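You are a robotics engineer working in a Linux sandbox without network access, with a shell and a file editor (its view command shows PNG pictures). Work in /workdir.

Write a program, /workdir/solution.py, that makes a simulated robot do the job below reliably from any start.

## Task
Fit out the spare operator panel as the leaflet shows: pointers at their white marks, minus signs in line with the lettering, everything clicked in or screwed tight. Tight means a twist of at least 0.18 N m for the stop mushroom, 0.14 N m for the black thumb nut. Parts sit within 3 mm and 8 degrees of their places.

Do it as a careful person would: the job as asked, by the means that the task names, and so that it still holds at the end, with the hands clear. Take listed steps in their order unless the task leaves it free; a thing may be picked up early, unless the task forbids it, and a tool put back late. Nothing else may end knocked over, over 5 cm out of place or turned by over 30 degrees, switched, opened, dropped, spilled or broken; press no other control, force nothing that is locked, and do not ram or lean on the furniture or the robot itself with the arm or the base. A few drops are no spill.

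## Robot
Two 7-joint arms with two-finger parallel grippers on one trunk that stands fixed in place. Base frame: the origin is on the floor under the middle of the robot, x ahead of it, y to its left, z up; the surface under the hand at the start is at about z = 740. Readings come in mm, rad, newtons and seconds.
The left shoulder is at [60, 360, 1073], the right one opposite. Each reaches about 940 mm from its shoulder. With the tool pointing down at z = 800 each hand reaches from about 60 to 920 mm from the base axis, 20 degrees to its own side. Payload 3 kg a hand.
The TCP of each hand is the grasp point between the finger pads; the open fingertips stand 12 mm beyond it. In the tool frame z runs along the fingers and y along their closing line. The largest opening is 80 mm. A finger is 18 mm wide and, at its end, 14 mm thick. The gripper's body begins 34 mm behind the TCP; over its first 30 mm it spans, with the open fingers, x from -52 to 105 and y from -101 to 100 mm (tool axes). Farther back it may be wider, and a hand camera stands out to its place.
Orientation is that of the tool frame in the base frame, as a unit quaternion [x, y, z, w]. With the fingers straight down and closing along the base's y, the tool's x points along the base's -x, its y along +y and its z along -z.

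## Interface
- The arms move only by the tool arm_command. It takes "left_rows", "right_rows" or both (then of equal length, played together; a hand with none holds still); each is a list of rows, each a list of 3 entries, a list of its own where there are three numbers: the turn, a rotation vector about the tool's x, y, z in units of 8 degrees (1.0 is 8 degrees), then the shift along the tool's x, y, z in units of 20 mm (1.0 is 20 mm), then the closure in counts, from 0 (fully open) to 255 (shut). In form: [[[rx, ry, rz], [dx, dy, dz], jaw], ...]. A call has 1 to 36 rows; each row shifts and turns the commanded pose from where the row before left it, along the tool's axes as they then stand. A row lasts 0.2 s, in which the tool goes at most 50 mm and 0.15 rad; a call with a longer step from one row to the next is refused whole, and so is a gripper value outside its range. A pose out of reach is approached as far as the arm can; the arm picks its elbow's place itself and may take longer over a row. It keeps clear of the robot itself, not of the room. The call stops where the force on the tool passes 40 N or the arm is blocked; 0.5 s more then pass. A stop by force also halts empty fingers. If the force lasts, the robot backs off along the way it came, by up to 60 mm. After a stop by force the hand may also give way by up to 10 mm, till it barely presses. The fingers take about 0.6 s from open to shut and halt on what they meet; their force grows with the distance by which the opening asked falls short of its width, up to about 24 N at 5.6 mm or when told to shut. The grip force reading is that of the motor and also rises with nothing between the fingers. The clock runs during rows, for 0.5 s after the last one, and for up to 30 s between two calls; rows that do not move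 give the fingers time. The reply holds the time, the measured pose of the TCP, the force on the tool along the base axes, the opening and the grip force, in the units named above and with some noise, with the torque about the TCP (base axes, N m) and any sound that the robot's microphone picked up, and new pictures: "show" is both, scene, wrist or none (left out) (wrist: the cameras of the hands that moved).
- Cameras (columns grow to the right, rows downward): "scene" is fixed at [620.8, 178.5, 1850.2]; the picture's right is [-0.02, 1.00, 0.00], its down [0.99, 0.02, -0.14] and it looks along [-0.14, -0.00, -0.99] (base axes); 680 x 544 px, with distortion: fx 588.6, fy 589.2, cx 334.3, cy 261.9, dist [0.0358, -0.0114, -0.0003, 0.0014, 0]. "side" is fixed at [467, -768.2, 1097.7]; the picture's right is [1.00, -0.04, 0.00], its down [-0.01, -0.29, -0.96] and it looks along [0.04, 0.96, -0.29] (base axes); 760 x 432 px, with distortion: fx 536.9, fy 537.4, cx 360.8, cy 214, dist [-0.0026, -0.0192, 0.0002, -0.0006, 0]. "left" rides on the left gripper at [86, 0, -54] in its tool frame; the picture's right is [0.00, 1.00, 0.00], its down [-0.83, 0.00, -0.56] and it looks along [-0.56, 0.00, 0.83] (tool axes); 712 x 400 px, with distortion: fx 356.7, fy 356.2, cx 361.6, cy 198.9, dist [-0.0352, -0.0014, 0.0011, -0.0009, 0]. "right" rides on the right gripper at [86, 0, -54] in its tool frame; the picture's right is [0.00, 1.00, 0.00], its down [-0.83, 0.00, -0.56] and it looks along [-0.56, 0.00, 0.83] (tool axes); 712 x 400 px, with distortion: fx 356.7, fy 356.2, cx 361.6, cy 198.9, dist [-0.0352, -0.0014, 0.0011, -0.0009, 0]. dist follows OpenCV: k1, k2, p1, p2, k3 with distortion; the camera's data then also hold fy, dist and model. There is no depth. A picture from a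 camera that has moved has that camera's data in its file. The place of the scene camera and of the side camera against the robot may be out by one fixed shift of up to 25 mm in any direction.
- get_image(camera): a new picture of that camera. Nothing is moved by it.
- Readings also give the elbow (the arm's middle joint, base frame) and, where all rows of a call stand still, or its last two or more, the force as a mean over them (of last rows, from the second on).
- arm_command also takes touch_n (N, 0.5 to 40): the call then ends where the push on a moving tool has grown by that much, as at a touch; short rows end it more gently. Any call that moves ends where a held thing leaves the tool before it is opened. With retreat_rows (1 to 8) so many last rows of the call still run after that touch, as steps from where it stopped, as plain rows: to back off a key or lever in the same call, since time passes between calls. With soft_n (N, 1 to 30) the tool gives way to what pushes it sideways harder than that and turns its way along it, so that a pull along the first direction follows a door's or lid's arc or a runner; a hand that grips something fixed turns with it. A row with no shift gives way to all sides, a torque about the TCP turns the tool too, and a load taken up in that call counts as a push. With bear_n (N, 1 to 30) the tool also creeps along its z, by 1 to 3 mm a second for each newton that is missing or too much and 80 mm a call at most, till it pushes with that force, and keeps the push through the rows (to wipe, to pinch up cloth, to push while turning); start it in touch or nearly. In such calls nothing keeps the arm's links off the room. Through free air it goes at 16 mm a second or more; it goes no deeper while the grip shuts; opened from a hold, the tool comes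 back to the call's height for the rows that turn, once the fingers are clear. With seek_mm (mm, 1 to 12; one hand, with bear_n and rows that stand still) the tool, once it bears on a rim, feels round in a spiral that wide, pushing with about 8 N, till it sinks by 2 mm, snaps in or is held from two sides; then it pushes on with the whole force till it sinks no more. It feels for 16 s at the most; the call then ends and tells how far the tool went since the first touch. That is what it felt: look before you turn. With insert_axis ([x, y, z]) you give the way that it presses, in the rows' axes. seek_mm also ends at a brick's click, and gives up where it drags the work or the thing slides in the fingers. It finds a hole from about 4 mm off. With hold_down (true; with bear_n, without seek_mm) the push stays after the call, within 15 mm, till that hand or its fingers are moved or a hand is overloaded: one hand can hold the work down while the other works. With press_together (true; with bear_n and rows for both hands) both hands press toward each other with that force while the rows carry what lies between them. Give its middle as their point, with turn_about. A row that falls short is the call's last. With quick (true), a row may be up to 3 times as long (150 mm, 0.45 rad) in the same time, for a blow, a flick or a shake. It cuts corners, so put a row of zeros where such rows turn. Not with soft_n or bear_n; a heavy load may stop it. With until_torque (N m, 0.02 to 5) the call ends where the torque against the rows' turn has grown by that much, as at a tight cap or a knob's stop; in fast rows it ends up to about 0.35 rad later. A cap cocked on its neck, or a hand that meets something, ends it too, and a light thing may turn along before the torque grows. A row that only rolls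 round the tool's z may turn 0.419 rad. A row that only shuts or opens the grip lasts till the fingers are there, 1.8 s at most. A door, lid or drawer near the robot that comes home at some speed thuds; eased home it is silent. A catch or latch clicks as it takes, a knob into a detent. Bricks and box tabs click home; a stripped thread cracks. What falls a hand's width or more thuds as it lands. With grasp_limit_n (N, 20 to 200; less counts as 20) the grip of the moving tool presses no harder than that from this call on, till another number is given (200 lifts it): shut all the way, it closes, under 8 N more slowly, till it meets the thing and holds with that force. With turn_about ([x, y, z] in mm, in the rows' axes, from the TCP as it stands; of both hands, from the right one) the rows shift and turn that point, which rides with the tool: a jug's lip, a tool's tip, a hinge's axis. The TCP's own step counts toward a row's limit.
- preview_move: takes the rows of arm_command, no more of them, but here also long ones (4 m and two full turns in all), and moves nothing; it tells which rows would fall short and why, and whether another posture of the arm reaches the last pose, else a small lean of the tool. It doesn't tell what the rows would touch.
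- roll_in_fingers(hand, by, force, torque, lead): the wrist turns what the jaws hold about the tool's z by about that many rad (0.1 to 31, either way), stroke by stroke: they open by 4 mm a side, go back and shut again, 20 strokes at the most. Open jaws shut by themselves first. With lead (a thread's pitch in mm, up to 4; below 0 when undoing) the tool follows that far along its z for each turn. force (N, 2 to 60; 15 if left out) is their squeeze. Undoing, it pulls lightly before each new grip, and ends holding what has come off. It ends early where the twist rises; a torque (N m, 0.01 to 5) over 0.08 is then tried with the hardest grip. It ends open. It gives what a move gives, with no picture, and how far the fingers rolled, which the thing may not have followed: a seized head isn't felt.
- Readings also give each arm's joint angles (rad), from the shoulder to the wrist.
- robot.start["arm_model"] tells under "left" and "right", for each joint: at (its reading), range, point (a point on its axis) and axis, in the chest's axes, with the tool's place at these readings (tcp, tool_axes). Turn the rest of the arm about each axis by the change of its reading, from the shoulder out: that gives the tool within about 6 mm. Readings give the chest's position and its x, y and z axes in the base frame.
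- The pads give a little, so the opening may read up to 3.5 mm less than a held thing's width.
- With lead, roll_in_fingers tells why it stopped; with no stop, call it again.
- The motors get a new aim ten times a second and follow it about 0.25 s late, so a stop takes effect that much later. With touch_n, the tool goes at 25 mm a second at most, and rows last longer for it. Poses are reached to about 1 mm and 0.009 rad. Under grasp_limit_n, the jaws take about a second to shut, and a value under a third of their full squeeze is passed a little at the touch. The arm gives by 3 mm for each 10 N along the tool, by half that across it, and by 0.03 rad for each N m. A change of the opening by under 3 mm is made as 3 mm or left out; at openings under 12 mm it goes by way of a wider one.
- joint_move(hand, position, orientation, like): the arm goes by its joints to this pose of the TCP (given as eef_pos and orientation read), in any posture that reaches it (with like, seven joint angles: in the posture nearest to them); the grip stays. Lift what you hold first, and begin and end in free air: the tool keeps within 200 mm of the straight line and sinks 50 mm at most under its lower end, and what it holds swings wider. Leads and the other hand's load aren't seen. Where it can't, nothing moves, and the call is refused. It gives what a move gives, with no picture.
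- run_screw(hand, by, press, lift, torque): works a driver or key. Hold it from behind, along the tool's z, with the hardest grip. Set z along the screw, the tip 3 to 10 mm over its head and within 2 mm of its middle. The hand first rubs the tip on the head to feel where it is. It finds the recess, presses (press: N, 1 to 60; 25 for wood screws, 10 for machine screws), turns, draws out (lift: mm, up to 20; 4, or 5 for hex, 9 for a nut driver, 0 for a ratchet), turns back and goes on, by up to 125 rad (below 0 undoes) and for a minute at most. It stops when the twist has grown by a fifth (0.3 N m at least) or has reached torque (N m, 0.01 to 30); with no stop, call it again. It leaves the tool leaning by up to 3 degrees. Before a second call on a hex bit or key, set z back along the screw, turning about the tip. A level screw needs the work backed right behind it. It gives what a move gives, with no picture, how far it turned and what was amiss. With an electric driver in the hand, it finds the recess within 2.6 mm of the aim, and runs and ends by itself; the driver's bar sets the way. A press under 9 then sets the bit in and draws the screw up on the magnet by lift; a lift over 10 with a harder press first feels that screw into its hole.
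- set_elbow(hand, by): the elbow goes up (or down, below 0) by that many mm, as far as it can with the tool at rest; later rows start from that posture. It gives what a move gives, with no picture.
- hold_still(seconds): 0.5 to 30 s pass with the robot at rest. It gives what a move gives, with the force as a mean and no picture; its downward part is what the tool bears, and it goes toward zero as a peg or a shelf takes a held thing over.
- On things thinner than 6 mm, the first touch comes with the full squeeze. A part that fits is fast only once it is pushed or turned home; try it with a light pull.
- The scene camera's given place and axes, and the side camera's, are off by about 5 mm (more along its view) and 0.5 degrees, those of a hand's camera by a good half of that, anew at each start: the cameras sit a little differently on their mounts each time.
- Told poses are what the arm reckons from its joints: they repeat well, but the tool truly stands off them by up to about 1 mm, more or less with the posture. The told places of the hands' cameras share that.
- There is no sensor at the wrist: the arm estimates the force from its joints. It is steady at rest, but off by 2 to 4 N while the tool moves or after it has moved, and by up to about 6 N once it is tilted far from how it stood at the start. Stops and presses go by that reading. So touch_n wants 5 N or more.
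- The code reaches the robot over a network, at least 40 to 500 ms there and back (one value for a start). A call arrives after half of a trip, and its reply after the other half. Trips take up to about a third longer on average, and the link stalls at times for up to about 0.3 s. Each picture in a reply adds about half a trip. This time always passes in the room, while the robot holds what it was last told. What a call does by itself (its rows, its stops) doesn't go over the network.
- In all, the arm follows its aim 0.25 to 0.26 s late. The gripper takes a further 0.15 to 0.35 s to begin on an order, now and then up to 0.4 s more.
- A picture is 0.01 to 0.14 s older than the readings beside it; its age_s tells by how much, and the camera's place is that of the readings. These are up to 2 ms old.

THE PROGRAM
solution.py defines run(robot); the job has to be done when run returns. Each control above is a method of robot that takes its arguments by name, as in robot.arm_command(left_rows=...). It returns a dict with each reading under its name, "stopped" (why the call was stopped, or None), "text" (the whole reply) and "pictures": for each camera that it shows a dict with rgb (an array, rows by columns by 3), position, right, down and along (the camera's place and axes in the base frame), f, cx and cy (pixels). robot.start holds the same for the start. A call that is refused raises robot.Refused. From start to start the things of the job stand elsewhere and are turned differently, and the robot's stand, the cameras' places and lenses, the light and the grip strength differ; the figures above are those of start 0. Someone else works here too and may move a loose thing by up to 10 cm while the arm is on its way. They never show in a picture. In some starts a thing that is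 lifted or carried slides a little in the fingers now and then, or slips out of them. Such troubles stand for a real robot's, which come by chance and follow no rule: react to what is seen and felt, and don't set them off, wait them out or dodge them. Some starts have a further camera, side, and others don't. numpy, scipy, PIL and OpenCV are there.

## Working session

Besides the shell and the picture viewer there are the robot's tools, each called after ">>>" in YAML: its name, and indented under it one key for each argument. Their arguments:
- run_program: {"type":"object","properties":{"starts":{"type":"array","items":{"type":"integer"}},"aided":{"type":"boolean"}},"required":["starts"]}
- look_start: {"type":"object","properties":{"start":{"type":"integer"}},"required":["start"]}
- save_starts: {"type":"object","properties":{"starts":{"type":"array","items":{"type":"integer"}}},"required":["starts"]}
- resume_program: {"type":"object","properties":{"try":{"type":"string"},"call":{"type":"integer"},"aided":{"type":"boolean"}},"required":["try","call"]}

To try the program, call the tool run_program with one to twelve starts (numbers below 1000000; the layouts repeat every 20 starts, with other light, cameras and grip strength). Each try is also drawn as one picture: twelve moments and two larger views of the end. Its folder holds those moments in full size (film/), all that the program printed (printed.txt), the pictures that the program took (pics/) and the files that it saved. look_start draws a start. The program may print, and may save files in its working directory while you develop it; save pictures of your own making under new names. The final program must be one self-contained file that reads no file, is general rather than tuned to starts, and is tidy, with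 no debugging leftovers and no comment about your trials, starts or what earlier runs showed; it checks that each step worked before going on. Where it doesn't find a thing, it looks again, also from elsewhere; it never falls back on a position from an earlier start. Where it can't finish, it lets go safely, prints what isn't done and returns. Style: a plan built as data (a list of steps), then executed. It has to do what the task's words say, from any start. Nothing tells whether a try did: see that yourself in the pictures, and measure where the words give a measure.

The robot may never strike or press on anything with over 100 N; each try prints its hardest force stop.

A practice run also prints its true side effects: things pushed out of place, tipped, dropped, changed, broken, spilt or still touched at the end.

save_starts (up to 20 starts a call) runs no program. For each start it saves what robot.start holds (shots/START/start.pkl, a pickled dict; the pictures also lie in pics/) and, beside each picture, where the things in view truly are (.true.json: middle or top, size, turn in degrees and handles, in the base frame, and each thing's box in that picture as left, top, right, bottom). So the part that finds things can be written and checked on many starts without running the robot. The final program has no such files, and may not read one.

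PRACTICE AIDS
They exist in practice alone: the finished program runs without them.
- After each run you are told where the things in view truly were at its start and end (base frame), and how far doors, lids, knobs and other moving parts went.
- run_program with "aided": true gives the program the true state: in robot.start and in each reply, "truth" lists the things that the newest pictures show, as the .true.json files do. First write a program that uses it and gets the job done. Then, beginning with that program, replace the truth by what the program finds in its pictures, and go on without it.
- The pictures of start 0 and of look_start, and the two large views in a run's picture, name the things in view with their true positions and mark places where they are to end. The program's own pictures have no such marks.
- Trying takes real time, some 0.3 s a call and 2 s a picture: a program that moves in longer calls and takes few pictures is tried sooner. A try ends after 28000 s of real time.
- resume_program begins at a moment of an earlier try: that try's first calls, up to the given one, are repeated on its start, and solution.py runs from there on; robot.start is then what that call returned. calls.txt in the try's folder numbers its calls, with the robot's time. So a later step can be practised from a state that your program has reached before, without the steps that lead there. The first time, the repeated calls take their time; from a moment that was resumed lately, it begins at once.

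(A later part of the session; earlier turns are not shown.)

View /tmp/m.png

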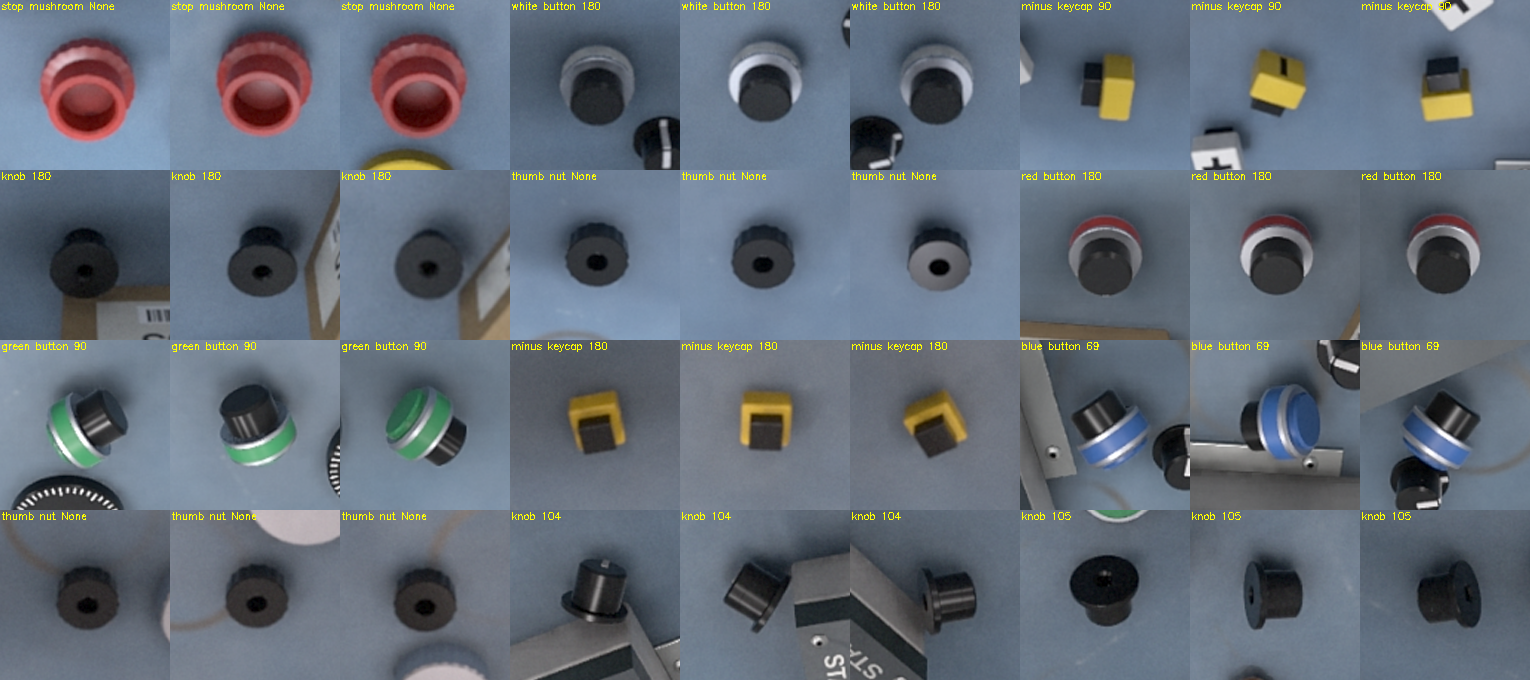

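```bash
cd /workdir/dev; ls; wc -l src/*; cat build.sh; cat src/10_head.py src/12_dev.py src/15_data.py src/20_geometry.py
```

```text
__pycache__
a.py
base.py
build.sh
cal0.npy
cal0.py
crop.py
drops.py
dv.py
exp.py
fitshape.py
geo.py
inv0.pkl
inv1.pkl
inv10.pkl
inv11.pkl
inv12.pkl
inv13.pkl
inv14.pkl
inv15.pkl
inv16.pkl
inv17.pkl
inv18.pkl
inv19.pkl
inv2.pkl
inv3.pkl
inv4.pkl
inv5.pkl
inv6.pkl
inv7.pkl
inv8.pkl
inv9.pkl
lib.py
mont.py
p1.py
panel0.py
panels.npy
src
sub.py
t_a.py
t_col.py
t_find.py
t_ik.py
t_knob.py
t_knob2.py
t_knob3.py
t_none.py
t_plan.py
vis.py
x_data.py
x_drift.py
x_drop.py
x_few.py
x_keys.py
   19 src/10_head.py
   16 src/12_dev.py
  149 src/15_data.py
   42 src/20_geometry.py
   94 src/30_camera.py
   83 src/35_panel.py
  121 src/40_shapes.py
  207 src/45_find.py
  209 src/60_arm.py
  250 src/65_plan.py
  447 src/70_job.py
 1637 total
#!/bin/bash
# build.sh [extra]: lib.py = all parts; solution.py = lib + extra. build.sh final: without the dev lines
cd /workdir/dev; cat src/*.py > lib.py
if [ "$1" = final ]; then grep -v '# dev$' lib.py > ../solution.py; else cat lib.py $1 > ../solution.py; fi
"""Fit out the operator panel as its leaflet shows.

Lengths are in mm and angles in degrees, but joint angles and rolls of the wrist in rad. A pose is a
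position p and a rotation matrix R in the panel's frame: its origin is the middle of the panel's top,
x runs away from the robot, y to the robot's left and z up. Each arm keeps its own measure of that
frame, since each has its own small errors.
"""
from contextlib import suppress
from dataclasses import dataclass, replace
from functools import cached_property
from itertools import product

import cv2
import numpy as np
from scipy.ndimage import minimum_filter1d
from scipy.optimize import least_squares
from scipy.spatial.transform import Rotation, Slerp
from scipy.special import expit

np.set_printoptions(suppress=True, linewidth=200, precision=1)  # dev
def note(*a): print(*a, file=open('log.txt', 'a'), flush=True)  # dev
def against_truth(arm, part, axes=np.eye(3)):  # dev
    names = {'hand feed wheel': 'hand wheel', 'pointer knob': 'knob', 'white plus keycap': 'plus keycap', 'yellow minus keycap': 'minus keycap'}  # dev
    things = [t for t in getattr(arm, 'truth', None) or [] if names.get(t['name'], t['name'].replace('lamp ', '').replace('push ', '')) == part.name]  # dev
    if not things: return ''  # dev
    o = arm.calibration.origin; o = np.r_[(o[:2] + [5, 0]).round(-1) - [5, 0], 786]  # dev
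    t = min(things, key=lambda t: np.linalg.norm(np.array(t['centre']) - o - part.middle))  # dev
    yaw = heading(part.R[:, 2]) - 90 if part.tilt > 30 else heading(part.R[:, 0]) - 90 * (part.name == 'knob')  # dev
    return '| true-est %s dyaw %.1f %s' % ((np.array(t['centre']) - o - part.middle) @ axes, wrapped(t['yaw'] - yaw, part.kind.period or 360),  'tilt %d' % t['tilt'])  # dev
KEPT = []  # dev
def keep(tag, arm, view, part):  # dev
    import pickle  # dev
    c = arm.calibration  # dev
    KEPT.append((tag, arm.side, list(view.picture["position"]), view.opening, (c.mount, c.origin, c.yaw, c.grey), part.name, part.p.copy(), part.R.copy(), getattr(arm, 'truth', None), arm.reply["time"]))  # dev
    pickle.dump(KEPT, open('kept.pkl', 'wb'))  # dev
# ---------------------------------------------------------------- the panel and its parts

ROUGH_PANEL = np.array([625.0, 0.0, 786.0])  # where to look first, in the base frame
TABLE = -46.0
PANEL_HALF = np.array([90.0, 165.0])
FEET_HALF = np.array([62.0, 183.0])
# Holes in the panel's top: x, y, radius or half side, square.
HOLES = ([(-55, y, 11.75, False) for y in (135, 87, 39, -9)] + [(58, y, 8.7, False) for y in (62, 22, -18)]
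         + [(x, y, 7.8, True) for x, y in ((72, -112), (42, -142), (42, -82), (12, -112))])
# What stands on it: x, y, radius, height.
POSTS = [(48, 126, 11.5, 20), (-50, -112, 8, 10), (-50, -112, 4, 37)] + [(4, y, 7, 14) for y in (66, 14, -38)]
POINTER = 1.6  # half the width of the bar on a knob


def ring(r, z, corner=None, n=32):
    a = (np.arange(n) + 0.5) * 2 * np.pi / n
    c = np.c_[np.cos(a), np.sin(a)]
    xy = c * r if corner is None else np.sign(c) * (r - corner) + c * corner
    return np.c_[xy, np.full(n, z)]


def layer(colour, *profile, corner=None):
    """A convex slice of a part from (radius, height) pairs; with a corner radius it is square."""
    return colour, np.vstack([ring(r, z, corner) for r, z in profile])


def bar(colour, xs, ys, z):
    return colour, np.array([[x, y, z] for x in xs for y in ys], float)


@dataclass(eq=False)
class Kind:
    """A kind of part, in its own frame: z up from its underside as it is fitted, x along its pointer or dash."""
    colour: str         # the colour that most of it shows
    shape: list         # convex pieces, from the bottom up
    width: float        # across the place where it is gripped
    grip: float         # the TCP's height on it when it is gripped upright
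    waist: float        # the height on it at which it is gripped when it lies on its side
    period: int = 0     # it looks the same every so many degrees; 0 if it is round
    square: bool = False
    side: float = 90    # the tilt at which it lies on its side
    lying: bool = False  # that is how it usually lies

    @cached_property
    def points(self):
        return np.vstack([points for _, points in self.shape])

    @cached_property
    def height(self):
        return self.points[:, 2].max()

    @cached_property
    def radius(self):
        return np.hypot(*self.points[:, :2].T).max()


def button(colour):
    return Kind(colour, [layer("black", (9.3, 0), (10.5, 1.2), (10.5, 11.5)), layer(colour, (14.5, 11.5), (14.5, 21.5)),
                         layer("steel", (14.7, 21.5), (14.7, 22.8)), layer("white", (14.7, 22.8)),
                         layer(colour, (11, 22.9), (11, 26.5))], 29.6, 25.5, 17.5)


def lens(colour):
    return Kind(colour, [layer("black", (6.4, 0), (7.4, 1), (7.4, 11)),
                         layer(colour, (11, 11), (10.6, 23), (7.5, 26.3), (3, 28))], 22, 25, 18, side=94, lying=True)


def keycap(colour, plus):
    long, thin = (-6.7, 6.7), (-1.55, 1.55)
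    signs = [bar("dark mark", long, thin, 20.1)] + [bar("dark mark", thin, long, 20.1)] * plus
    return Kind(colour, [layer("black", (6.8, 0), (6.8, 8.5), corner=0.8), layer(colour, (10, 8.5), (10, 20), corner=1.2),
                         *signs], 20, 22, 15, period=90 if plus else 180, square=True)


def disc(colour, radius, height, bore, grip):
    return Kind(colour, [layer(colour, (radius, 0), (radius, height)), layer("hole", (bore, height + 0.1))], 2 * radius, grip, height / 2)


KINDS = {
    **{f"{colour} button": button(colour) for colour in ("green", "red", "white", "blue")},
    **{f"{colour} lens": lens(colour) for colour in ("green", "orange", "red")},
    "knob": Kind("black", [layer("black", (14, 0), (14, 2.5)), layer("black", (10, 2.5), (9.4, 18.4)),
                           bar("light mark", (0, 9.4), (-POINTER, POINTER), 19)], 20, 18, 13, period=360, side=105),
    "plus keycap": keycap("white", True),
    "minus keycap": keycap("yellow", False),
    "stop collar": disc("yellow", 27, 10, 12.4, 13.3),
    "scale ring": disc("black", 29, 9, 8.3, 13.3),
    "hand wheel": Kind("white", [layer("steel", (23, 0), (23, 15.9)), layer("white", (23, 16)),
                                 layer("hole", (4.7, 16.1))], 46, 15, 8),
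    "stop mushroom": Kind("red", [layer("red", (15.4, 0), (15.4, 15.5)),
                                  layer("red", (19.8, 15.5), (19.8, 23.6), (16, 27.2), (6.8, 29))], 39.6, 27, 20, side=74),
    "thumb nut": Kind("black", [layer("black", (8.5, 0), (8.5, 3)), layer("black", (13, 3), (13, 15)),
                                layer("hole", (4.2, 15.1))], 26, 16.5, 9),
}

# How each colour looks once the panel's grey is taken for white balance: the middle and the spread of
# its brightness against the ground (log), its red less green and its blue less green.
COLOURS = {
    "black": ((-1.0, 0.0, 0.01), (0.6, 0.05, 0.045)),
    "white": ((0.5, 0.025, -0.01), (0.28, 0.04, 0.05)),
    "red": ((-0.1, 0.5, -0.03), (0.35, 0.13, 0.05)),
    "orange": ((0.1, 0.35, -0.28), (0.3, 0.06, 0.07)),
    "yellow": ((0.25, 0.18, -0.47), (0.3, 0.05, 0.09)),
    "green": ((-0.05, -0.36, -0.27), (0.3, 0.13, 0.09)),
    "blue": ((0.05, -0.15, 0.29), (0.25, 0.07, 0.07)),
}
GROUND_SPREAD = (0.08, 0.03, 0.025)


@dataclass(eq=False)
class Step:
    name: str
    xy: tuple
    mouth: float       # the height of the part's underside where it first meets its hole or post,
    rest: float        # where it has gone in as far as it goes freely,
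    seat: float        # and where it is home
    means: str         # "click", "lay" or "screw"
    effort: float = 0  # the push (N) or the twist (N m) to use
    yaw: float = 0
    lead: float = 0    # of its thread

    @cached_property
    def home(self):
        return Part(self.name, np.array([*self.xy, self.seat], float), yawed(self.yaw))


# The leaflet's steps in its order: lenses and buttons, knobs, keycaps, ring and collar, wheel and mushroom, nut.
PLAN = [
    Step("green lens", (58, 62), 0, -8.3, -10.3, "click", 21),
    Step("orange lens", (58, 22), 0, -8.3, -10.3, "click", 21),
    Step("red lens", (58, -18), 0, -8.3, -10.3, "click", 21),
    Step("green button", (-55, 135), 0, -9.5, -11.5, "click", 18),
    Step("red button", (-55, 87), 0, -9.5, -11.5, "click", 18),
    Step("white button", (-55, 39), 0, -9.5, -11.5, "click", 18),
    Step("blue button", (-55, -9), 0, -9.5, -11.5, "click", 18),
    Step("knob", (4, 66), 14, 4.4, 2.4, "click", 22),
    Step("knob", (4, 14), 14, 4.4, 2.4, "click", 22),
    Step("knob", (4, -38), 14, 4.4, 2.4, "click", 22),
    Step("plus keycap", (72, -112), 0, -6.2, -8.2, "click", 18),
    Step("plus keycap", (42, -142), 0, -6.2, -8.2, "click", 18),
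    Step("minus keycap", (42, -82), 0, -6.2, -8.2, "click", 18, yaw=90),
    Step("minus keycap", (12, -112), 0, -6.2, -8.2, "click", 18, yaw=90),
    Step("scale ring", (-50, -112), 37, 0, 0, "lay"),
    Step("stop collar", (48, 126), 20, 0, 0, "lay"),
    Step("hand wheel", (-50, -112), 37, 9.6, 9.6, "lay"),
    Step("stop mushroom", (48, 126), 18.2, 14.6, 10.1, "screw", 0.30, lead=1.5),
    Step("thumb nut", (-50, -112), 37, 33.4, 25.9, "screw", 0.24, lead=1.25),
]


# ---------------------------------------------------------------- geometry

UP = np.array([0.0, 0.0, 1.0])
DOWN = np.diag([-1.0, 1.0, -1.0])


def turn(vector):
    return cv2.Rodrigues(np.radians(np.array(vector, float)))[0]


def turn_of(matrix):
    return np.degrees(Rotation.from_matrix(matrix).as_rotvec())


def yawed(angle):
    return turn([0, 0, angle])


def heading(vector):
    return np.degrees(np.arctan2(vector[1], vector[0]))


def wrapped(angle, period=360):
    return (angle + period / 2) % period - period / 2


def tool_axes(yaw, pitch=0):
    """Fingers down; a positive pitch swings them away from the camera's side."""
    return yawed(yaw) @ turn([0, -pitch, 0]) @ DOWN


def spread(xs, ys, zs):
    return np.array(list(product(xs, ys, zs)), float)


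def swing(a, b):
    """The shortest turn that takes direction a to direction b."""
    axis = np.cross(a, b)
    size = np.linalg.norm(axis)
    return axis / max(size, 1e-9) * np.degrees(np.arctan2(size, np.dot(a, b)))
```

```bash
cd /workdir/dev; cat src/30_camera.py src/35_panel.py src/40_shapes.py
```

```text
# ---------------------------------------------------------------- hand cameras

CAMERA_AT = np.array([86.0, 0.0, -54.0])
CAMERA_AXES = np.array([[0, 1, 0], [-0.8267, 0, -0.5626], [-0.5626, 0, 0.8267]])


def looking_at(target, distance, yaw, pitch):
    """The tool pose that puts the target in the middle of the hand camera's picture."""
    R = tool_axes(yaw, pitch)
    return target - R @ (CAMERA_AXES[2] * distance + CAMERA_AT), R


@dataclass
class Calibration:
    mount: np.ndarray  # the camera's shift and turn against its told place on the hand
    origin: np.ndarray  # the panel's middle in the base frame, as this arm reckons it
    yaw: float = 0.0
    grey: np.ndarray = None  # the panel's colour to this camera

    def local(self, p, R):
        return (p - self.origin) @ yawed(self.yaw), yawed(-self.yaw) @ R

    def base(self, p, R):
        return self.origin + yawed(self.yaw) @ p, yawed(self.yaw) @ R


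class View:
    """A hand camera's picture, placed in the panel's frame."""

    def __init__(self, picture, opening, calibration):
        self.picture, self.opening, self.grey = picture, opening, calibration.grey
        self.rgb = picture["rgb"]
        self.size = np.array(self.rgb.shape[1::-1])
        u, _, v = np.linalg.svd(np.array([picture[k] for k in ("right", "down", "along")], float))
        eye, axes = calibration.local(np.array(picture["position"], float), (u @ v).T)
        self.tool_R = axes @ CAMERA_AXES
        self.tool_p = eye - self.tool_R @ CAMERA_AT
        self.eye = eye + self.tool_R @ calibration.mount[:3]
        self.axes = turn(calibration.mount[3:]) @ axes.T
        self.K = np.array([[picture["f"], 0, picture["cx"]], [0, picture["fy"], picture["cy"]], [0, 0, 1]])
        self.dist = np.array(picture["dist"], float)

    def scale(self, p):
        """Pixels to the mm at a point."""
        return self.K[0, 0] / max((p - self.eye) @ self.axes[2], 50)

    def project(self, points):
        q = (np.asarray(points, float) - self.eye) @ self.axes.T
        x, y = (np.clip(q[..., i] / np.maximum(q[..., 2], 1.0), -20, 20) for i in (0, 1))
        k1, k2, p1, p2, k3 = self.dist
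        r2 = np.minimum(x * x + y * y, 2.0)
        gain = 1 + r2 * (k1 + r2 * (k2 + r2 * k3))
        x, y = x * gain + 2 * p1 * x * y + p2 * (r2 + 2 * x * x), y * gain + p1 * (r2 + 2 * y * y) + 2 * p2 * x * y
        return np.stack([self.K[0, 0] * x + self.K[0, 2], self.K[1, 1] * y + self.K[1, 2]], -1)

    def on_level(self, pixels, z):
        pixels = np.asarray(pixels, float)
        flat = cv2.undistortPoints(pixels.reshape(-1, 1, 2), self.K, self.dist).reshape(pixels.shape)
        rays = flat @ self.axes[:2] + self.axes[2]
        return self.eye + rays * ((z - self.eye[2]) / np.minimum(rays[..., 2], -1e-3))[..., None]

    def sample(self, image, points):
        return cv2.remap(image, self.project(points).astype(np.float32), None, cv2.INTER_LINEAR)

    @cached_property
    def tones(self):
        """The picture with its dark tones spread out, for finding edges."""
        return cv2.GaussianBlur(np.sqrt(self.rgb.astype(np.float32) + 4), (0, 0), 0.7)

    def cover(self, solids, margin=0):
        """The pixels that these convex solids, each given by its corners, cover."""
        mask = np.zeros(self.rgb.shape[:2], np.uint8)
        for corners in solids:
            ahead = (corners - self.eye) @ self.axes[2] > 20
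            if ahead.sum() > 2:
                cv2.fillConvexPoly(mask, cv2.convexHull(self.project(corners[ahead]).round().astype(np.int32)), 1)
        return cv2.dilate(mask, np.ones((2 * margin + 1,) * 2)) > 0

    @cached_property
    def hidden(self):
        """The pixels that the fingers cover."""
        y = self.opening / 2
        pad = [(y - 0.5, y + 15, -6.5), (y - 0.5, y + 15, 12.5)]
        shank = [(y + 8, y + 16, -6), (y + 15, y + 28, -22), (y + 15, y + 28, -36)]
        return self.cover([np.array([[x, side * y, z] for *ys, z in piece for y in ys for x in (-10, 10)])
                           @ self.tool_R.T + self.tool_p for side in (1, -1) for piece in (pad, shank)], 2)

    def shows(self, points, margin=5):
        pixels = self.project(points).round().astype(int)
        inside = ((pixels >= margin) & (pixels < self.size - margin)).all(-1)
        pixels = np.clip(pixels, 0, self.size - 1)
        return inside & ~self.hidden[pixels[..., 1], pixels[..., 0]]


# ---------------------------------------------------------------- the panel

def hole_distance(u, v, hole):
    """How far a point of the panel's top lies outside the hole's edge."""
    du, dv, (size, square) = u - hole[0], v - hole[1], hole[2:]
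    return (np.maximum(abs(du), abs(dv)) if square else np.hypot(du, dv)) - size


def find_panel(view):
    """Match the pattern of the panel's holes anywhere in the picture: score, middle, yaw."""
    step, span = 2, 300
    u, v = np.meshgrid(np.arange(-90, 90, step), np.arange(-170, 170, step), indexing="ij")
    pattern = np.zeros(u.shape, np.float32)
    for hole in HOLES:
        d = hole_distance(u, v, hole)
        inside, around = d < 0, (d > 1) & (d < 6)
        pattern += (inside / inside.sum() - around / around.sum()) / len(HOLES)
    value = view.rgb.max(2)
    dark = np.clip((1 - value / (cv2.medianBlur(value, 61) + 4.0)) / 0.6, 0, 1).astype(np.float32)
    u, v = np.meshgrid(np.arange(-90 - span, 90 + span, step), np.arange(-170 - span, 170 + span, step), indexing="ij")
    middle, matches = view.on_level(view.size / 2, 0), []
    for yaw in range(-30, 31, 3):
        flat = view.sample(dark, np.stack([u, v, 0 * u], -1) @ yawed(yaw).T + middle)
        _, score, _, (j, i) = cv2.minMaxLoc(cv2.matchTemplate(flat, pattern, cv2.TM_CCORR))
        matches.append((score, middle + yawed(yaw) @ [i * step - span, j * step - span, 0], yaw))
    return max(matches, key=lambda match: match[0])


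def hole_pixel(view, hole, middle, yaw, reach):
    """The pixel of a hole's middle, from where the top turns dark; None if its edge isn't clean."""
    u, v, size, square = hole
    if square:
        normals = np.repeat([[1, 0], [0, 1], [-1, 0], [0, -1]], 9, 0)
        rim = normals * size + normals[:, ::-1] * np.tile(np.linspace(-4, 4, 9), 4)[:, None]
    else:
        normals = ring(1, 0)[:, :2]
        rim = normals * size
    steps = np.arange(reach, -reach, -0.1)
    grey, centre = view.rgb.mean(2).astype(np.float32), np.array([u, v], float)
    design = np.c_[normals, np.ones(len(normals))]
    for _ in range(3):
        points = (centre + rim[:, None] + normals[:, None] * steps[:, None]) @ yawed(yaw).T[:2] + middle
        if not view.shows(points).all():
            return None
        profiles = view.sample(grey, points)
        edges = steps[(profiles < 0.72 * np.median(profiles[:, :10])).argmax(1)]
        good = np.ones(len(edges), bool)
        for limit in (2.0, 1.0, 0.5, 0.5):
            solution = np.linalg.lstsq(design[good], edges[good], rcond=None)[0]
            good = abs(edges - design @ solution) < limit
        centre += solution[:2]
    if good.mean() < 0.85 or abs(solution[2]) > 0.8:
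        return None
    return view.project(centre @ yawed(yaw).T[:2] + middle)


def calibrate(views, rough):
    """Fit the camera's mount and the panel's pose to the holes in the views: calibration and misfit."""
    def calibration(x):
        return Calibration(x[:6], rough.origin + yawed(rough.yaw) @ x[6:9], rough.yaw + x[9])

    def placed(x):
        return [View(view.picture, view.opening, calibration(x)) for view in views]

    def misfits(x, sightings):
        cameras = placed(x)
        errors = [cameras[k].on_level(pixel, 0)[:2] - hole[:2] for k, hole, pixel in sightings]
        return np.r_[np.ravel(errors), x[:3] * 0.1, x[3:6] * 0.5]

    x, guesses = np.zeros(10), [find_panel(view)[1:] for view in placed(np.zeros(10))]
    for reach in (6, 3.5):
        sightings = [(k, hole, hole_pixel(view, hole, *guesses[k], reach))
                     for k, view in enumerate(placed(x)) for hole in HOLES]
        sightings = [sighting for sighting in sightings if sighting[2] is not None]
        if len(sightings) < 4 * len(views):
            return rough, np.inf
        x = least_squares(misfits, x, args=(sightings,), loss="soft_l1", f_scale=0.3).x
        guesses = [(np.zeros(3), 0)] * len(views)
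    top, result = np.mgrid[-80:81:4, -160:161:4, 0:1][..., 0].T, calibration(x)
    result.grey = np.median(np.vstack([view.sample(view.rgb, top)[view.shows(top)] for view in placed(x)]), 0)
    return result, np.median(abs(misfits(x, sightings)))


# ---------------------------------------------------------------- parts in pictures

def faces(view, shape, p, R):
    """A shape's convex pieces from far to near: colour, outline in space, outline in the picture."""
    level = (view.eye - p) @ R[:, 2]
    pieces = []
    for colour, points in sorted(shape, key=lambda piece: -max(piece[1][0, 2] - level, level - piece[1][-1, 2], 0)):
        points = points @ R.T + p
        if points[:, 2].max() > 0.6 or not over_panel(p) or p[2] < -20:  # else it is sunk in its hole
            pixels = view.project(points)
            hull = cv2.convexHull(pixels.astype(np.float32), returnPoints=False)[:, 0]
            pieces.append((colour, points[hull], pixels[hull]))
    return pieces


def paint(pieces, values, margin, zoom=1):
    """Draw the pieces, each with its value: the drawing and the pixel of its top left corner."""
    pixels = np.vstack([piece[2] for piece in pieces])
    corner = np.floor(pixels.min(0)).astype(int) - margin
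    size = np.minimum(np.ceil(pixels.max(0)).astype(int) - corner + margin + 1, 500)
    drawing = np.zeros(size[::-1] * zoom, np.uint8)
    for (_, _, outline), value in zip(pieces, values):
        fixed_point = np.round(((outline - corner + 0.5) * zoom - 0.5) * 16).astype(np.int32)
        cv2.fillConvexPoly(drawing, fixed_point, value, cv2.LINE_8, 4)
    return drawing, corner


def model_edges(view, shape, p, R):
    """Points on the edges that a part at this pose would show: places, normals in the picture, weights."""
    pieces, zoom = faces(view, shape, p, R), 3
    drawing, corner = paint(pieces, range(1, len(pieces) + 1), 4, zoom)
    colours = np.array(["ground"] + [piece[0] for piece in pieces])

    def piece_at(pixels):
        k = np.clip(np.round((pixels - corner + 0.5) * zoom - 0.5).astype(int), 0, np.array(drawing.shape[::-1]) - 1)
        return drawing[k[:, 1], k[:, 0]]

    edges = []
    for number, (colour, points, pixels) in enumerate(pieces, 1):
        loop = np.c_[points, pixels][np.r_[:len(points), 0]]
        way = np.r_[0, np.cumsum(np.linalg.norm(np.diff(loop[:, 3:], axis=0), axis=1))] + 1e-9
        before, at, after = (np.stack([np.interp((np.arange(1, way[-1], 2.5) + d) % way[-1], way, a) for a in loop.T], -1)
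                             for d in (-1, 0, 1))
        normals = (after - before)[:, [4, 3]] * [1, -1]
        normals /= np.linalg.norm(normals, axis=1, keepdims=True) + 1e-9
        inner, outer = piece_at(at[:, 3:] - 0.8 * normals), piece_at(at[:, 3:] + 0.8 * normals)
        shown = (inner == number) & (outer < number) & (colours[outer] != colour) & view.shows(at[:, :3])
        edges.append(np.c_[at[:, :3], normals, np.where(outer == 0, 1.0, 0.6)][shown])
    edges = np.vstack(edges)
    return edges[:, :3], edges[:, 3:5], edges[:, 5]


def nearest_edges(view, pixels, normals, reach):
    """How far along each normal the picture's likeliest edge lies, and how strong it is."""
    t = np.arange(-reach - 1, reach + 1.01, 0.5)
    lines = (pixels[:, None] + normals[:, None] * t[:, None]).astype(np.float32)
    aside = (normals[:, None, ::-1] * [1, -1]).astype(np.float32)
    tones = sum(cv2.remap(view.tones, lines + k * aside, None, cv2.INTER_LINEAR, borderMode=cv2.BORDER_REPLICATE)
                for k in (-1, 0, 1)) / 3
    slope = np.linalg.norm(tones[:, 2:] - tones[:, :-2], axis=2)
    left, here, right, t = slope[:, :-2], slope[:, 1:-1], slope[:, 2:], t[2:-2]
    merit = (here >= np.maximum(left, right)) * np.minimum(here, 1 + 0.3 * here) * np.exp(-(t / reach) ** 2)
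    best = np.arange(len(merit)), merit.argmax(1)
    fine = 0.25 * (left - right)[best] / np.minimum((left - 2 * here + right)[best], -1e-6)
    return np.clip(t[best[1]] + fine, -reach, reach), np.where(merit[best] > 0, here[best], 0)


def fit_edges(view, kind, p, R, leeway, reaches=(6, 4, 3, 2, 2, 1.5, 1.5)):
    """Move a part's pose onto the edges in the view: the pose and the share of its edges found.

    Each row of leeway is a shift and a turn about the part's middle by which the pose may well be off.
    """
    middle, leeway = np.array([0, 0, kind.height / 2]), np.array(leeway, float)
    centre, x, share = p + R @ middle, np.zeros(len(leeway)), 0.0
    for reach in reaches:
        points, normals, weights = model_edges(view, kind.shape, p, R)
        if len(points) < 10:
            return p, R, 0.0
        pixels = view.project(points)
        offsets, strengths = nearest_edges(view, pixels, normals, reach)
        moved = points + 0.01 * (leeway[:, None, :3] + np.cross(np.radians(leeway[:, None, 3:]), points - p - R @ middle))
        weights = weights * np.clip(strengths / 0.6, 0, 1) / (1 + (offsets / (0.35 * reach)) ** 2)
        slopes = ((view.project(moved) - pixels) * normals).sum(2).T / 0.01 * weights[:, None]
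        step = np.linalg.lstsq(np.vstack([np.eye(len(x)), slopes]), np.r_[-x, offsets * weights], rcond=None)[0]
        x, R, share = x + step, turn(step @ leeway[:, 3:]) @ R, ((abs(offsets) < 1) & (strengths > 0.25)).mean()
        p = centre + x @ leeway[:, :3] - R @ middle
    return p, R, share


def pointer_heading(view, p):
    """Which way the bar on the top of an upright knob at p points; None if no bar shows."""
    xy = np.mgrid[-8:8:0.25, -8:8:0.25].reshape(2, -1).T
    points = np.c_[xy, np.full(len(xy), KINDS["knob"].height)] + p
    shown = (np.hypot(*xy.T) < 8) & view.shows(points, 1)
    if shown.mean() < 0.6:
        return None
    xy, grey = xy[shown], view.sample(view.rgb.mean(2).astype(np.float32), points[None, shown])[0]

    def misfits(x):
        along, across = (xy @ yawed(x[0])[:2, :2] - x[1:]).T
        design = np.c_[expit(4 * (POINTER - abs(across))) * expit(4 * along), np.ones(len(xy)), xy]
        weights = np.linalg.lstsq(design, grey, rcond=None)[0]
        return design @ np.r_[max(weights[0], 0), weights[1:]] - grey

    start = min(([yaw, 0, 0] for yaw in range(0, 360, 10)), key=lambda x: np.linalg.norm(misfits(x)))
    fit = least_squares(misfits, start, x_scale=[10, 1, 1])
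    return fit.x[0] if fit.fun.var() < 0.4 * grey.var() else None


def measured(view, part):
    """A resting part, shifted and turned on its level to fit a close view, and the share of its edges found."""
    leeway = [[8, 0, 0, 0, 0, 0], [0, 8, 0, 0, 0, 0], [0, 0, 0, 0, 0, 20]]
    p, R, share = fit_edges(view, part.kind, part.p, part.R, leeway)
    if part.tilt < 30 and not part.kind.period:
        R = part.R
    elif part.tilt < 30 and part.name == "knob" and (yaw := pointer_heading(view, p)) is not None:
        R = yawed(yaw)
    return replace(part, p=p, R=R), share
```

```bash
cd /workdir/dev; cat src/45_find.py
```

```text
# ---------------------------------------------------------------- finding parts

@dataclass(eq=False)
class Part:
    name: str
    p: np.ndarray
    R: np.ndarray
    score: float = 0.0  # how much of a picture it explains, in mm2
    match: float = 0.0  # how well its colours agree with the picture, up to 1
    apart: bool = True  # it shows whole, with bare ground around it

    @property
    def kind(self):
        return KINDS[self.name]

    @property
    def middle(self):
        return self.p + self.R[:, 2] * self.kind.height / 2

    @property
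    def points(self):
        return self.kind.points @ self.R.T + self.p

    @property
    def level(self):
        return 0.0 if over_panel(self.middle) else TABLE

    @property
    def tilt(self):
        return np.degrees(np.arccos(np.clip(self.R[2, 2], -1, 1)))


def box(half, low, high):
    return spread(np.linspace(-half[0], half[0], 9), np.linspace(-half[1], half[1], 17), (low, high))


def over_panel(p, margin=0):
    return (abs(p[..., :2]) < PANEL_HALF + margin).all(-1)


def resting(name, xy, R, level):
    """The part in this attitude with its middle over xy, set down on the level."""
    kind = KINDS[name]
    return Part(name, np.r_[xy - R[:2, 2] * kind.height / 2, level - (kind.points @ R[2]).min()], R)


def attitudes(kind, unusual, step=15):
    """The ways in which a part may lie, each with how readily it is believed."""
    def turned(tilt, period):
        return [yawed(yaw) @ turn([0, tilt, 0]) for yaw in range(0, period or 1, step)]

    upright = [(R, 0.9 if kind.lying else 1) for R in turned(0, kind.period)]
    lying = [(R, 1 if kind.lying else 0.9) for R in turned(kind.side, 360)]
    over = [(R, 0.9) for R in turned(180, 90 * kind.square)]
    if not unusual:
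        return lying + upright if kind.lying else upright
    return upright if kind.width > 50 else upright + lying + over


def colour_features(rgb, ground):
    brightest = rgb.max(-1) + 0.25
    return np.stack([np.log((rgb.mean(-1) + 0.1) / (ground.mean(-1) + 0.1)),
                     (rgb[..., 0] - rgb[..., 1]) / brightest, (rgb[..., 2] - rgb[..., 1]) / brightest], -1)


def likeness(differences, spread):
    return -4.5 * np.log1p(((differences / spread) ** 2).sum(-1) / 6) - np.log(spread).sum()


def table_coloured(rgb):
    red, green, blue = (rgb[..., i] + 0.01 for i in range(3))
    return (blue > 1.08 * red) & (blue < 1.55 * red) & (blue > 1.03 * green) & (green > 0.4) & (green < 2.6)


class Scene:
    """A view read as colours: for each pixel, how much likelier each part colour is than the bare ground."""

    def __init__(self, view, fitted=(), heed=None):
        """The panel's holes and posts and the fitted parts are ignored, except at the place to heed."""
        self.view = view
        rgb = cv2.GaussianBlur(view.rgb.astype(np.float32), (0, 0), 0.6) / view.grey.astype(np.float32)
        self.rgb = rgb
        self.scale = view.scale(view.on_level(view.size / 2, TABLE))
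        top = view.cover([box(PANEL_HALF - 3, 0, 0)])
        panel = view.cover([box(PANEL_HALF + 1, TABLE, 0), box(FEET_HALF, TABLE, TABLE + 4)], 1)
        known = ([np.vstack([ring(r + 1, 0), ring(r + 1, z)]) + [x, y, 0] for x, y, r, z in POSTS]
                 + [ring(r + 1, 0, 1 if square else None) + [x, y, 0] for x, y, r, square in HOLES])
        known = [solid for solid in known + [part.points for part in fitted]
                 if heed is None or np.hypot(*(solid.mean(0)[:2] - heed)) > 5]
        table = cv2.medianBlur(np.uint8(table_coloured(cv2.blur(rgb, (3, 3)))), int(16 * self.scale) | 1) > 0
        size = int(75 * self.scale) | 1  # what isn't table and is larger than any part is foreign
        foreign = np.pad(np.uint8(view.hidden | ~table & ~panel), size, constant_values=1)
        foreign = cv2.morphologyEx(foreign, cv2.MORPH_OPEN, np.ones((size, size)))[size:-size, size:-size] > 0
        shown = ~view.hidden & ~view.cover(known, 1)
        self.heeded = {TABLE: shown & ~foreign & ~panel, 0: shown & ~foreign & (top | ~panel)}  # for parts on each level
        ground = np.where(top[..., None], self.usual(top & shown), self.usual(table & self.heeded[TABLE]))
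        features = colour_features(rgb, ground)
        off_ground = features - colour_features(ground, ground)
        off_ground[..., 0] /= np.where(off_ground[..., 0] < 0, 2, 1)  # shadows
        odds = {colour: likeness(features - middle, spread) for colour, (middle, spread) in COLOURS.items()}
        odds["ground"] = likeness(off_ground, GROUND_SPREAD)
        best = np.max(list(odds.values()), 0)
        agreement = {colour: np.exp((odds[colour] - best) / 2).astype(np.float32) for colour in odds}
        agreement["black"] = np.maximum(agreement["black"], 0.7 * agreement["white"] * self.glare())
        self.evidence = {colour: agreement[colour] - agreement["ground"] for colour in COLOURS}
        self.bare = (agreement["ground"] > 0.5) | table & (features[..., 0] < 0)
        shade = np.log(rgb.max(2) + 0.3)
        relief = (shade - cv2.GaussianBlur(shade, (0, 0), 2.5 * self.scale)) / 0.2
        for mark, sign, weight in (("light mark", 1, 12), ("dark mark", -1, 4)):  # small, but they tell much
            self.evidence[mark] = np.float32(weight * (np.clip(sign * relief, 0, 1) - 0.5))

    def glare(self):
        """Where the camera's lamp is mirrored by level faces, so that black looks pale."""
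        spot = ring(0.25 * (self.view.eye[2] - TABLE), TABLE) + self.view.eye * [1, 1, 0]
        return self.view.cover([spot])

    def usual(self, where):
        """The ground's colour about each pixel, judged from the given pixels."""
        rgb = self.rgb
        if where.sum() < 500:
            return np.ones_like(rgb)
        filled = np.where(where[..., None], rgb, np.median(rgb[where][::7], 0))
        small = np.clip(filled[2::4, 2::4] * 60, 0, 255).astype(np.uint8)
        smooth = cv2.medianBlur(small, int(self.scale * 15) * 2 + 1).astype(np.float32) / 60
        return cv2.resize(cv2.GaussianBlur(smooth, (0, 0), 2), rgb.shape[1::-1])

    def placed(self, part, reach):
        """The part shifted on its level by up to reach to where it explains most, with its score."""
        view, scale = self.view, self.view.scale(part.middle)
        pieces, names = faces(view, part.kind.shape, part.p, part.R), [None, *self.evidence, "hole", "steel"]
        drawing, corner = paint(pieces, [names.index(piece[0]) for piece in pieces], int(5 * scale) + 1)
        slack = int(reach * scale)
        size = np.array(drawing.shape[::-1]) + 2 * slack

        def window(image):
            return cv2.warpAffine(image, np.c_[np.eye(2), slack - corner], size.tolist(), flags=cv2.INTER_NEAREST)

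        heeded = window(np.uint8(self.heeded[part.level]))
        sums = {colour: cv2.matchTemplate(window(self.evidence[colour]) * heeded, np.float32(drawing == names.index(colour)), cv2.TM_CCORR)
                for colour in {piece[0] for piece in pieces} & set(self.evidence)}
        _, best, _, (j, i) = cv2.minMaxLoc(sum(sums.values()))
        agreeing = sum(sums[colour][i, j] for colour in sums if colour in COLOURS)
        under = np.s_[i:i + drawing.shape[0], j:j + drawing.shape[1]]
        body = (drawing > 0) & (drawing < names.index("hole"))
        heeded, bare = heeded[under] > 0, (heeded * window(np.uint8(self.bare)))[under] > 0
        near, far = (cv2.dilate(np.uint8(drawing > 0), np.ones((int(d * scale) * 2 + 1,) * 2)) > 0 for d in (2, 5))
        around = far & ~near
        apart = bare[around].sum() > max(0.65 * heeded[around].sum(), 0.3 * around.sum()) and heeded[body].mean() > 0.65
        shift = view.on_level(view.project(part.middle) + [j - slack, i - slack], part.middle[2]) - part.middle
        score = best / scale ** 2 * heeded[far].mean() ** 2
        return Part(part.name, part.p + shift, part.R, score, agreeing / max(heeded[body].sum(), 1), apart)

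    def lacks(self, part):
        """Whether the part's place is in plain view and the part isn't there."""
        pixels = self.view.project(part.points[::5]).round().astype(int)
        plain = self.view.shows(part.points, 10).all() and self.heeded[part.level][pixels[:, 1], pixels[:, 0]].all()
        return plain and self.placed(part, 3).match < 0.2

    def spots(self, kind, level):
        """Places on a level about which enough of the kind's colour shows."""
        size = int(kind.width * self.scale) | 1
        share = cv2.blur(np.maximum(self.evidence[kind.colour], 0) * self.heeded[level], (size, size))
        share = cv2.GaussianBlur(share, (0, 0), size / 8)
        peaks = np.argwhere((share > 0.13) & (share == cv2.dilate(share, np.ones((size, size)))))
        places = [self.view.on_level(peak[::-1], level + min(kind.height, kind.width) * 0.6)[:2]
                  for peak in peaks[np.argsort(-share[tuple(peaks.T)])]]
        return [xy for xy in places if over_panel(xy) == (level == 0)][:12]

    def find(self, names, unusual=()):
        """The parts of these names that the view shows; those named in unusual may lie any way up."""
        found = []
        for name in names:
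            kind = KINDS[name]
            for level in (TABLE, 0) if name in unusual else (TABLE,):
                for xy in self.spots(kind, level):
                    tries = [(self.placed(resting(name, xy, R, level), 10), belief)
                             for R, belief in attitudes(kind, name in unusual)]
                    part, belief = max(tries, key=lambda t: t[0].score * t[1])
                    if part.R[2, 2] < 0.9 or kind.period:
                        part = max((self.placed(resting(name, part.middle[:2], yawed(yaw) @ part.R, level), 2)
                                    for yaw in range(-9, 10, 3)), key=lambda part: part.score)
                    part.score *= belief
                    if part.match > 0.35 and part.apart:
                        found.append(part)
        return distinct(found)


def overlap(a, b):
    return np.hypot(*(a.middle - b.middle)[:2]) < 0.4 * (a.kind.width + b.kind.width)


def in_line(view, a, b):
    """Whether two parts take up much the same place in a view."""
    apart = np.linalg.norm(view.project(a.middle) - view.project(b.middle))
    return apart < 0.33 * sum(part.kind.width * view.scale(part.middle) for part in (a, b))


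def distinct(parts, wanted=None):
    """The best of the parts, none on top of another; with wanted, no more of a name than that list holds."""
    kept = []
    for part in sorted(parts, key=lambda part: -part.score * part.match):
        surplus = wanted is not None and sum(other.name == part.name for other in kept) >= wanted.count(part.name)
        if not surplus and not any(overlap(part, other) for other in kept):
            kept.append(part)
    return kept
```

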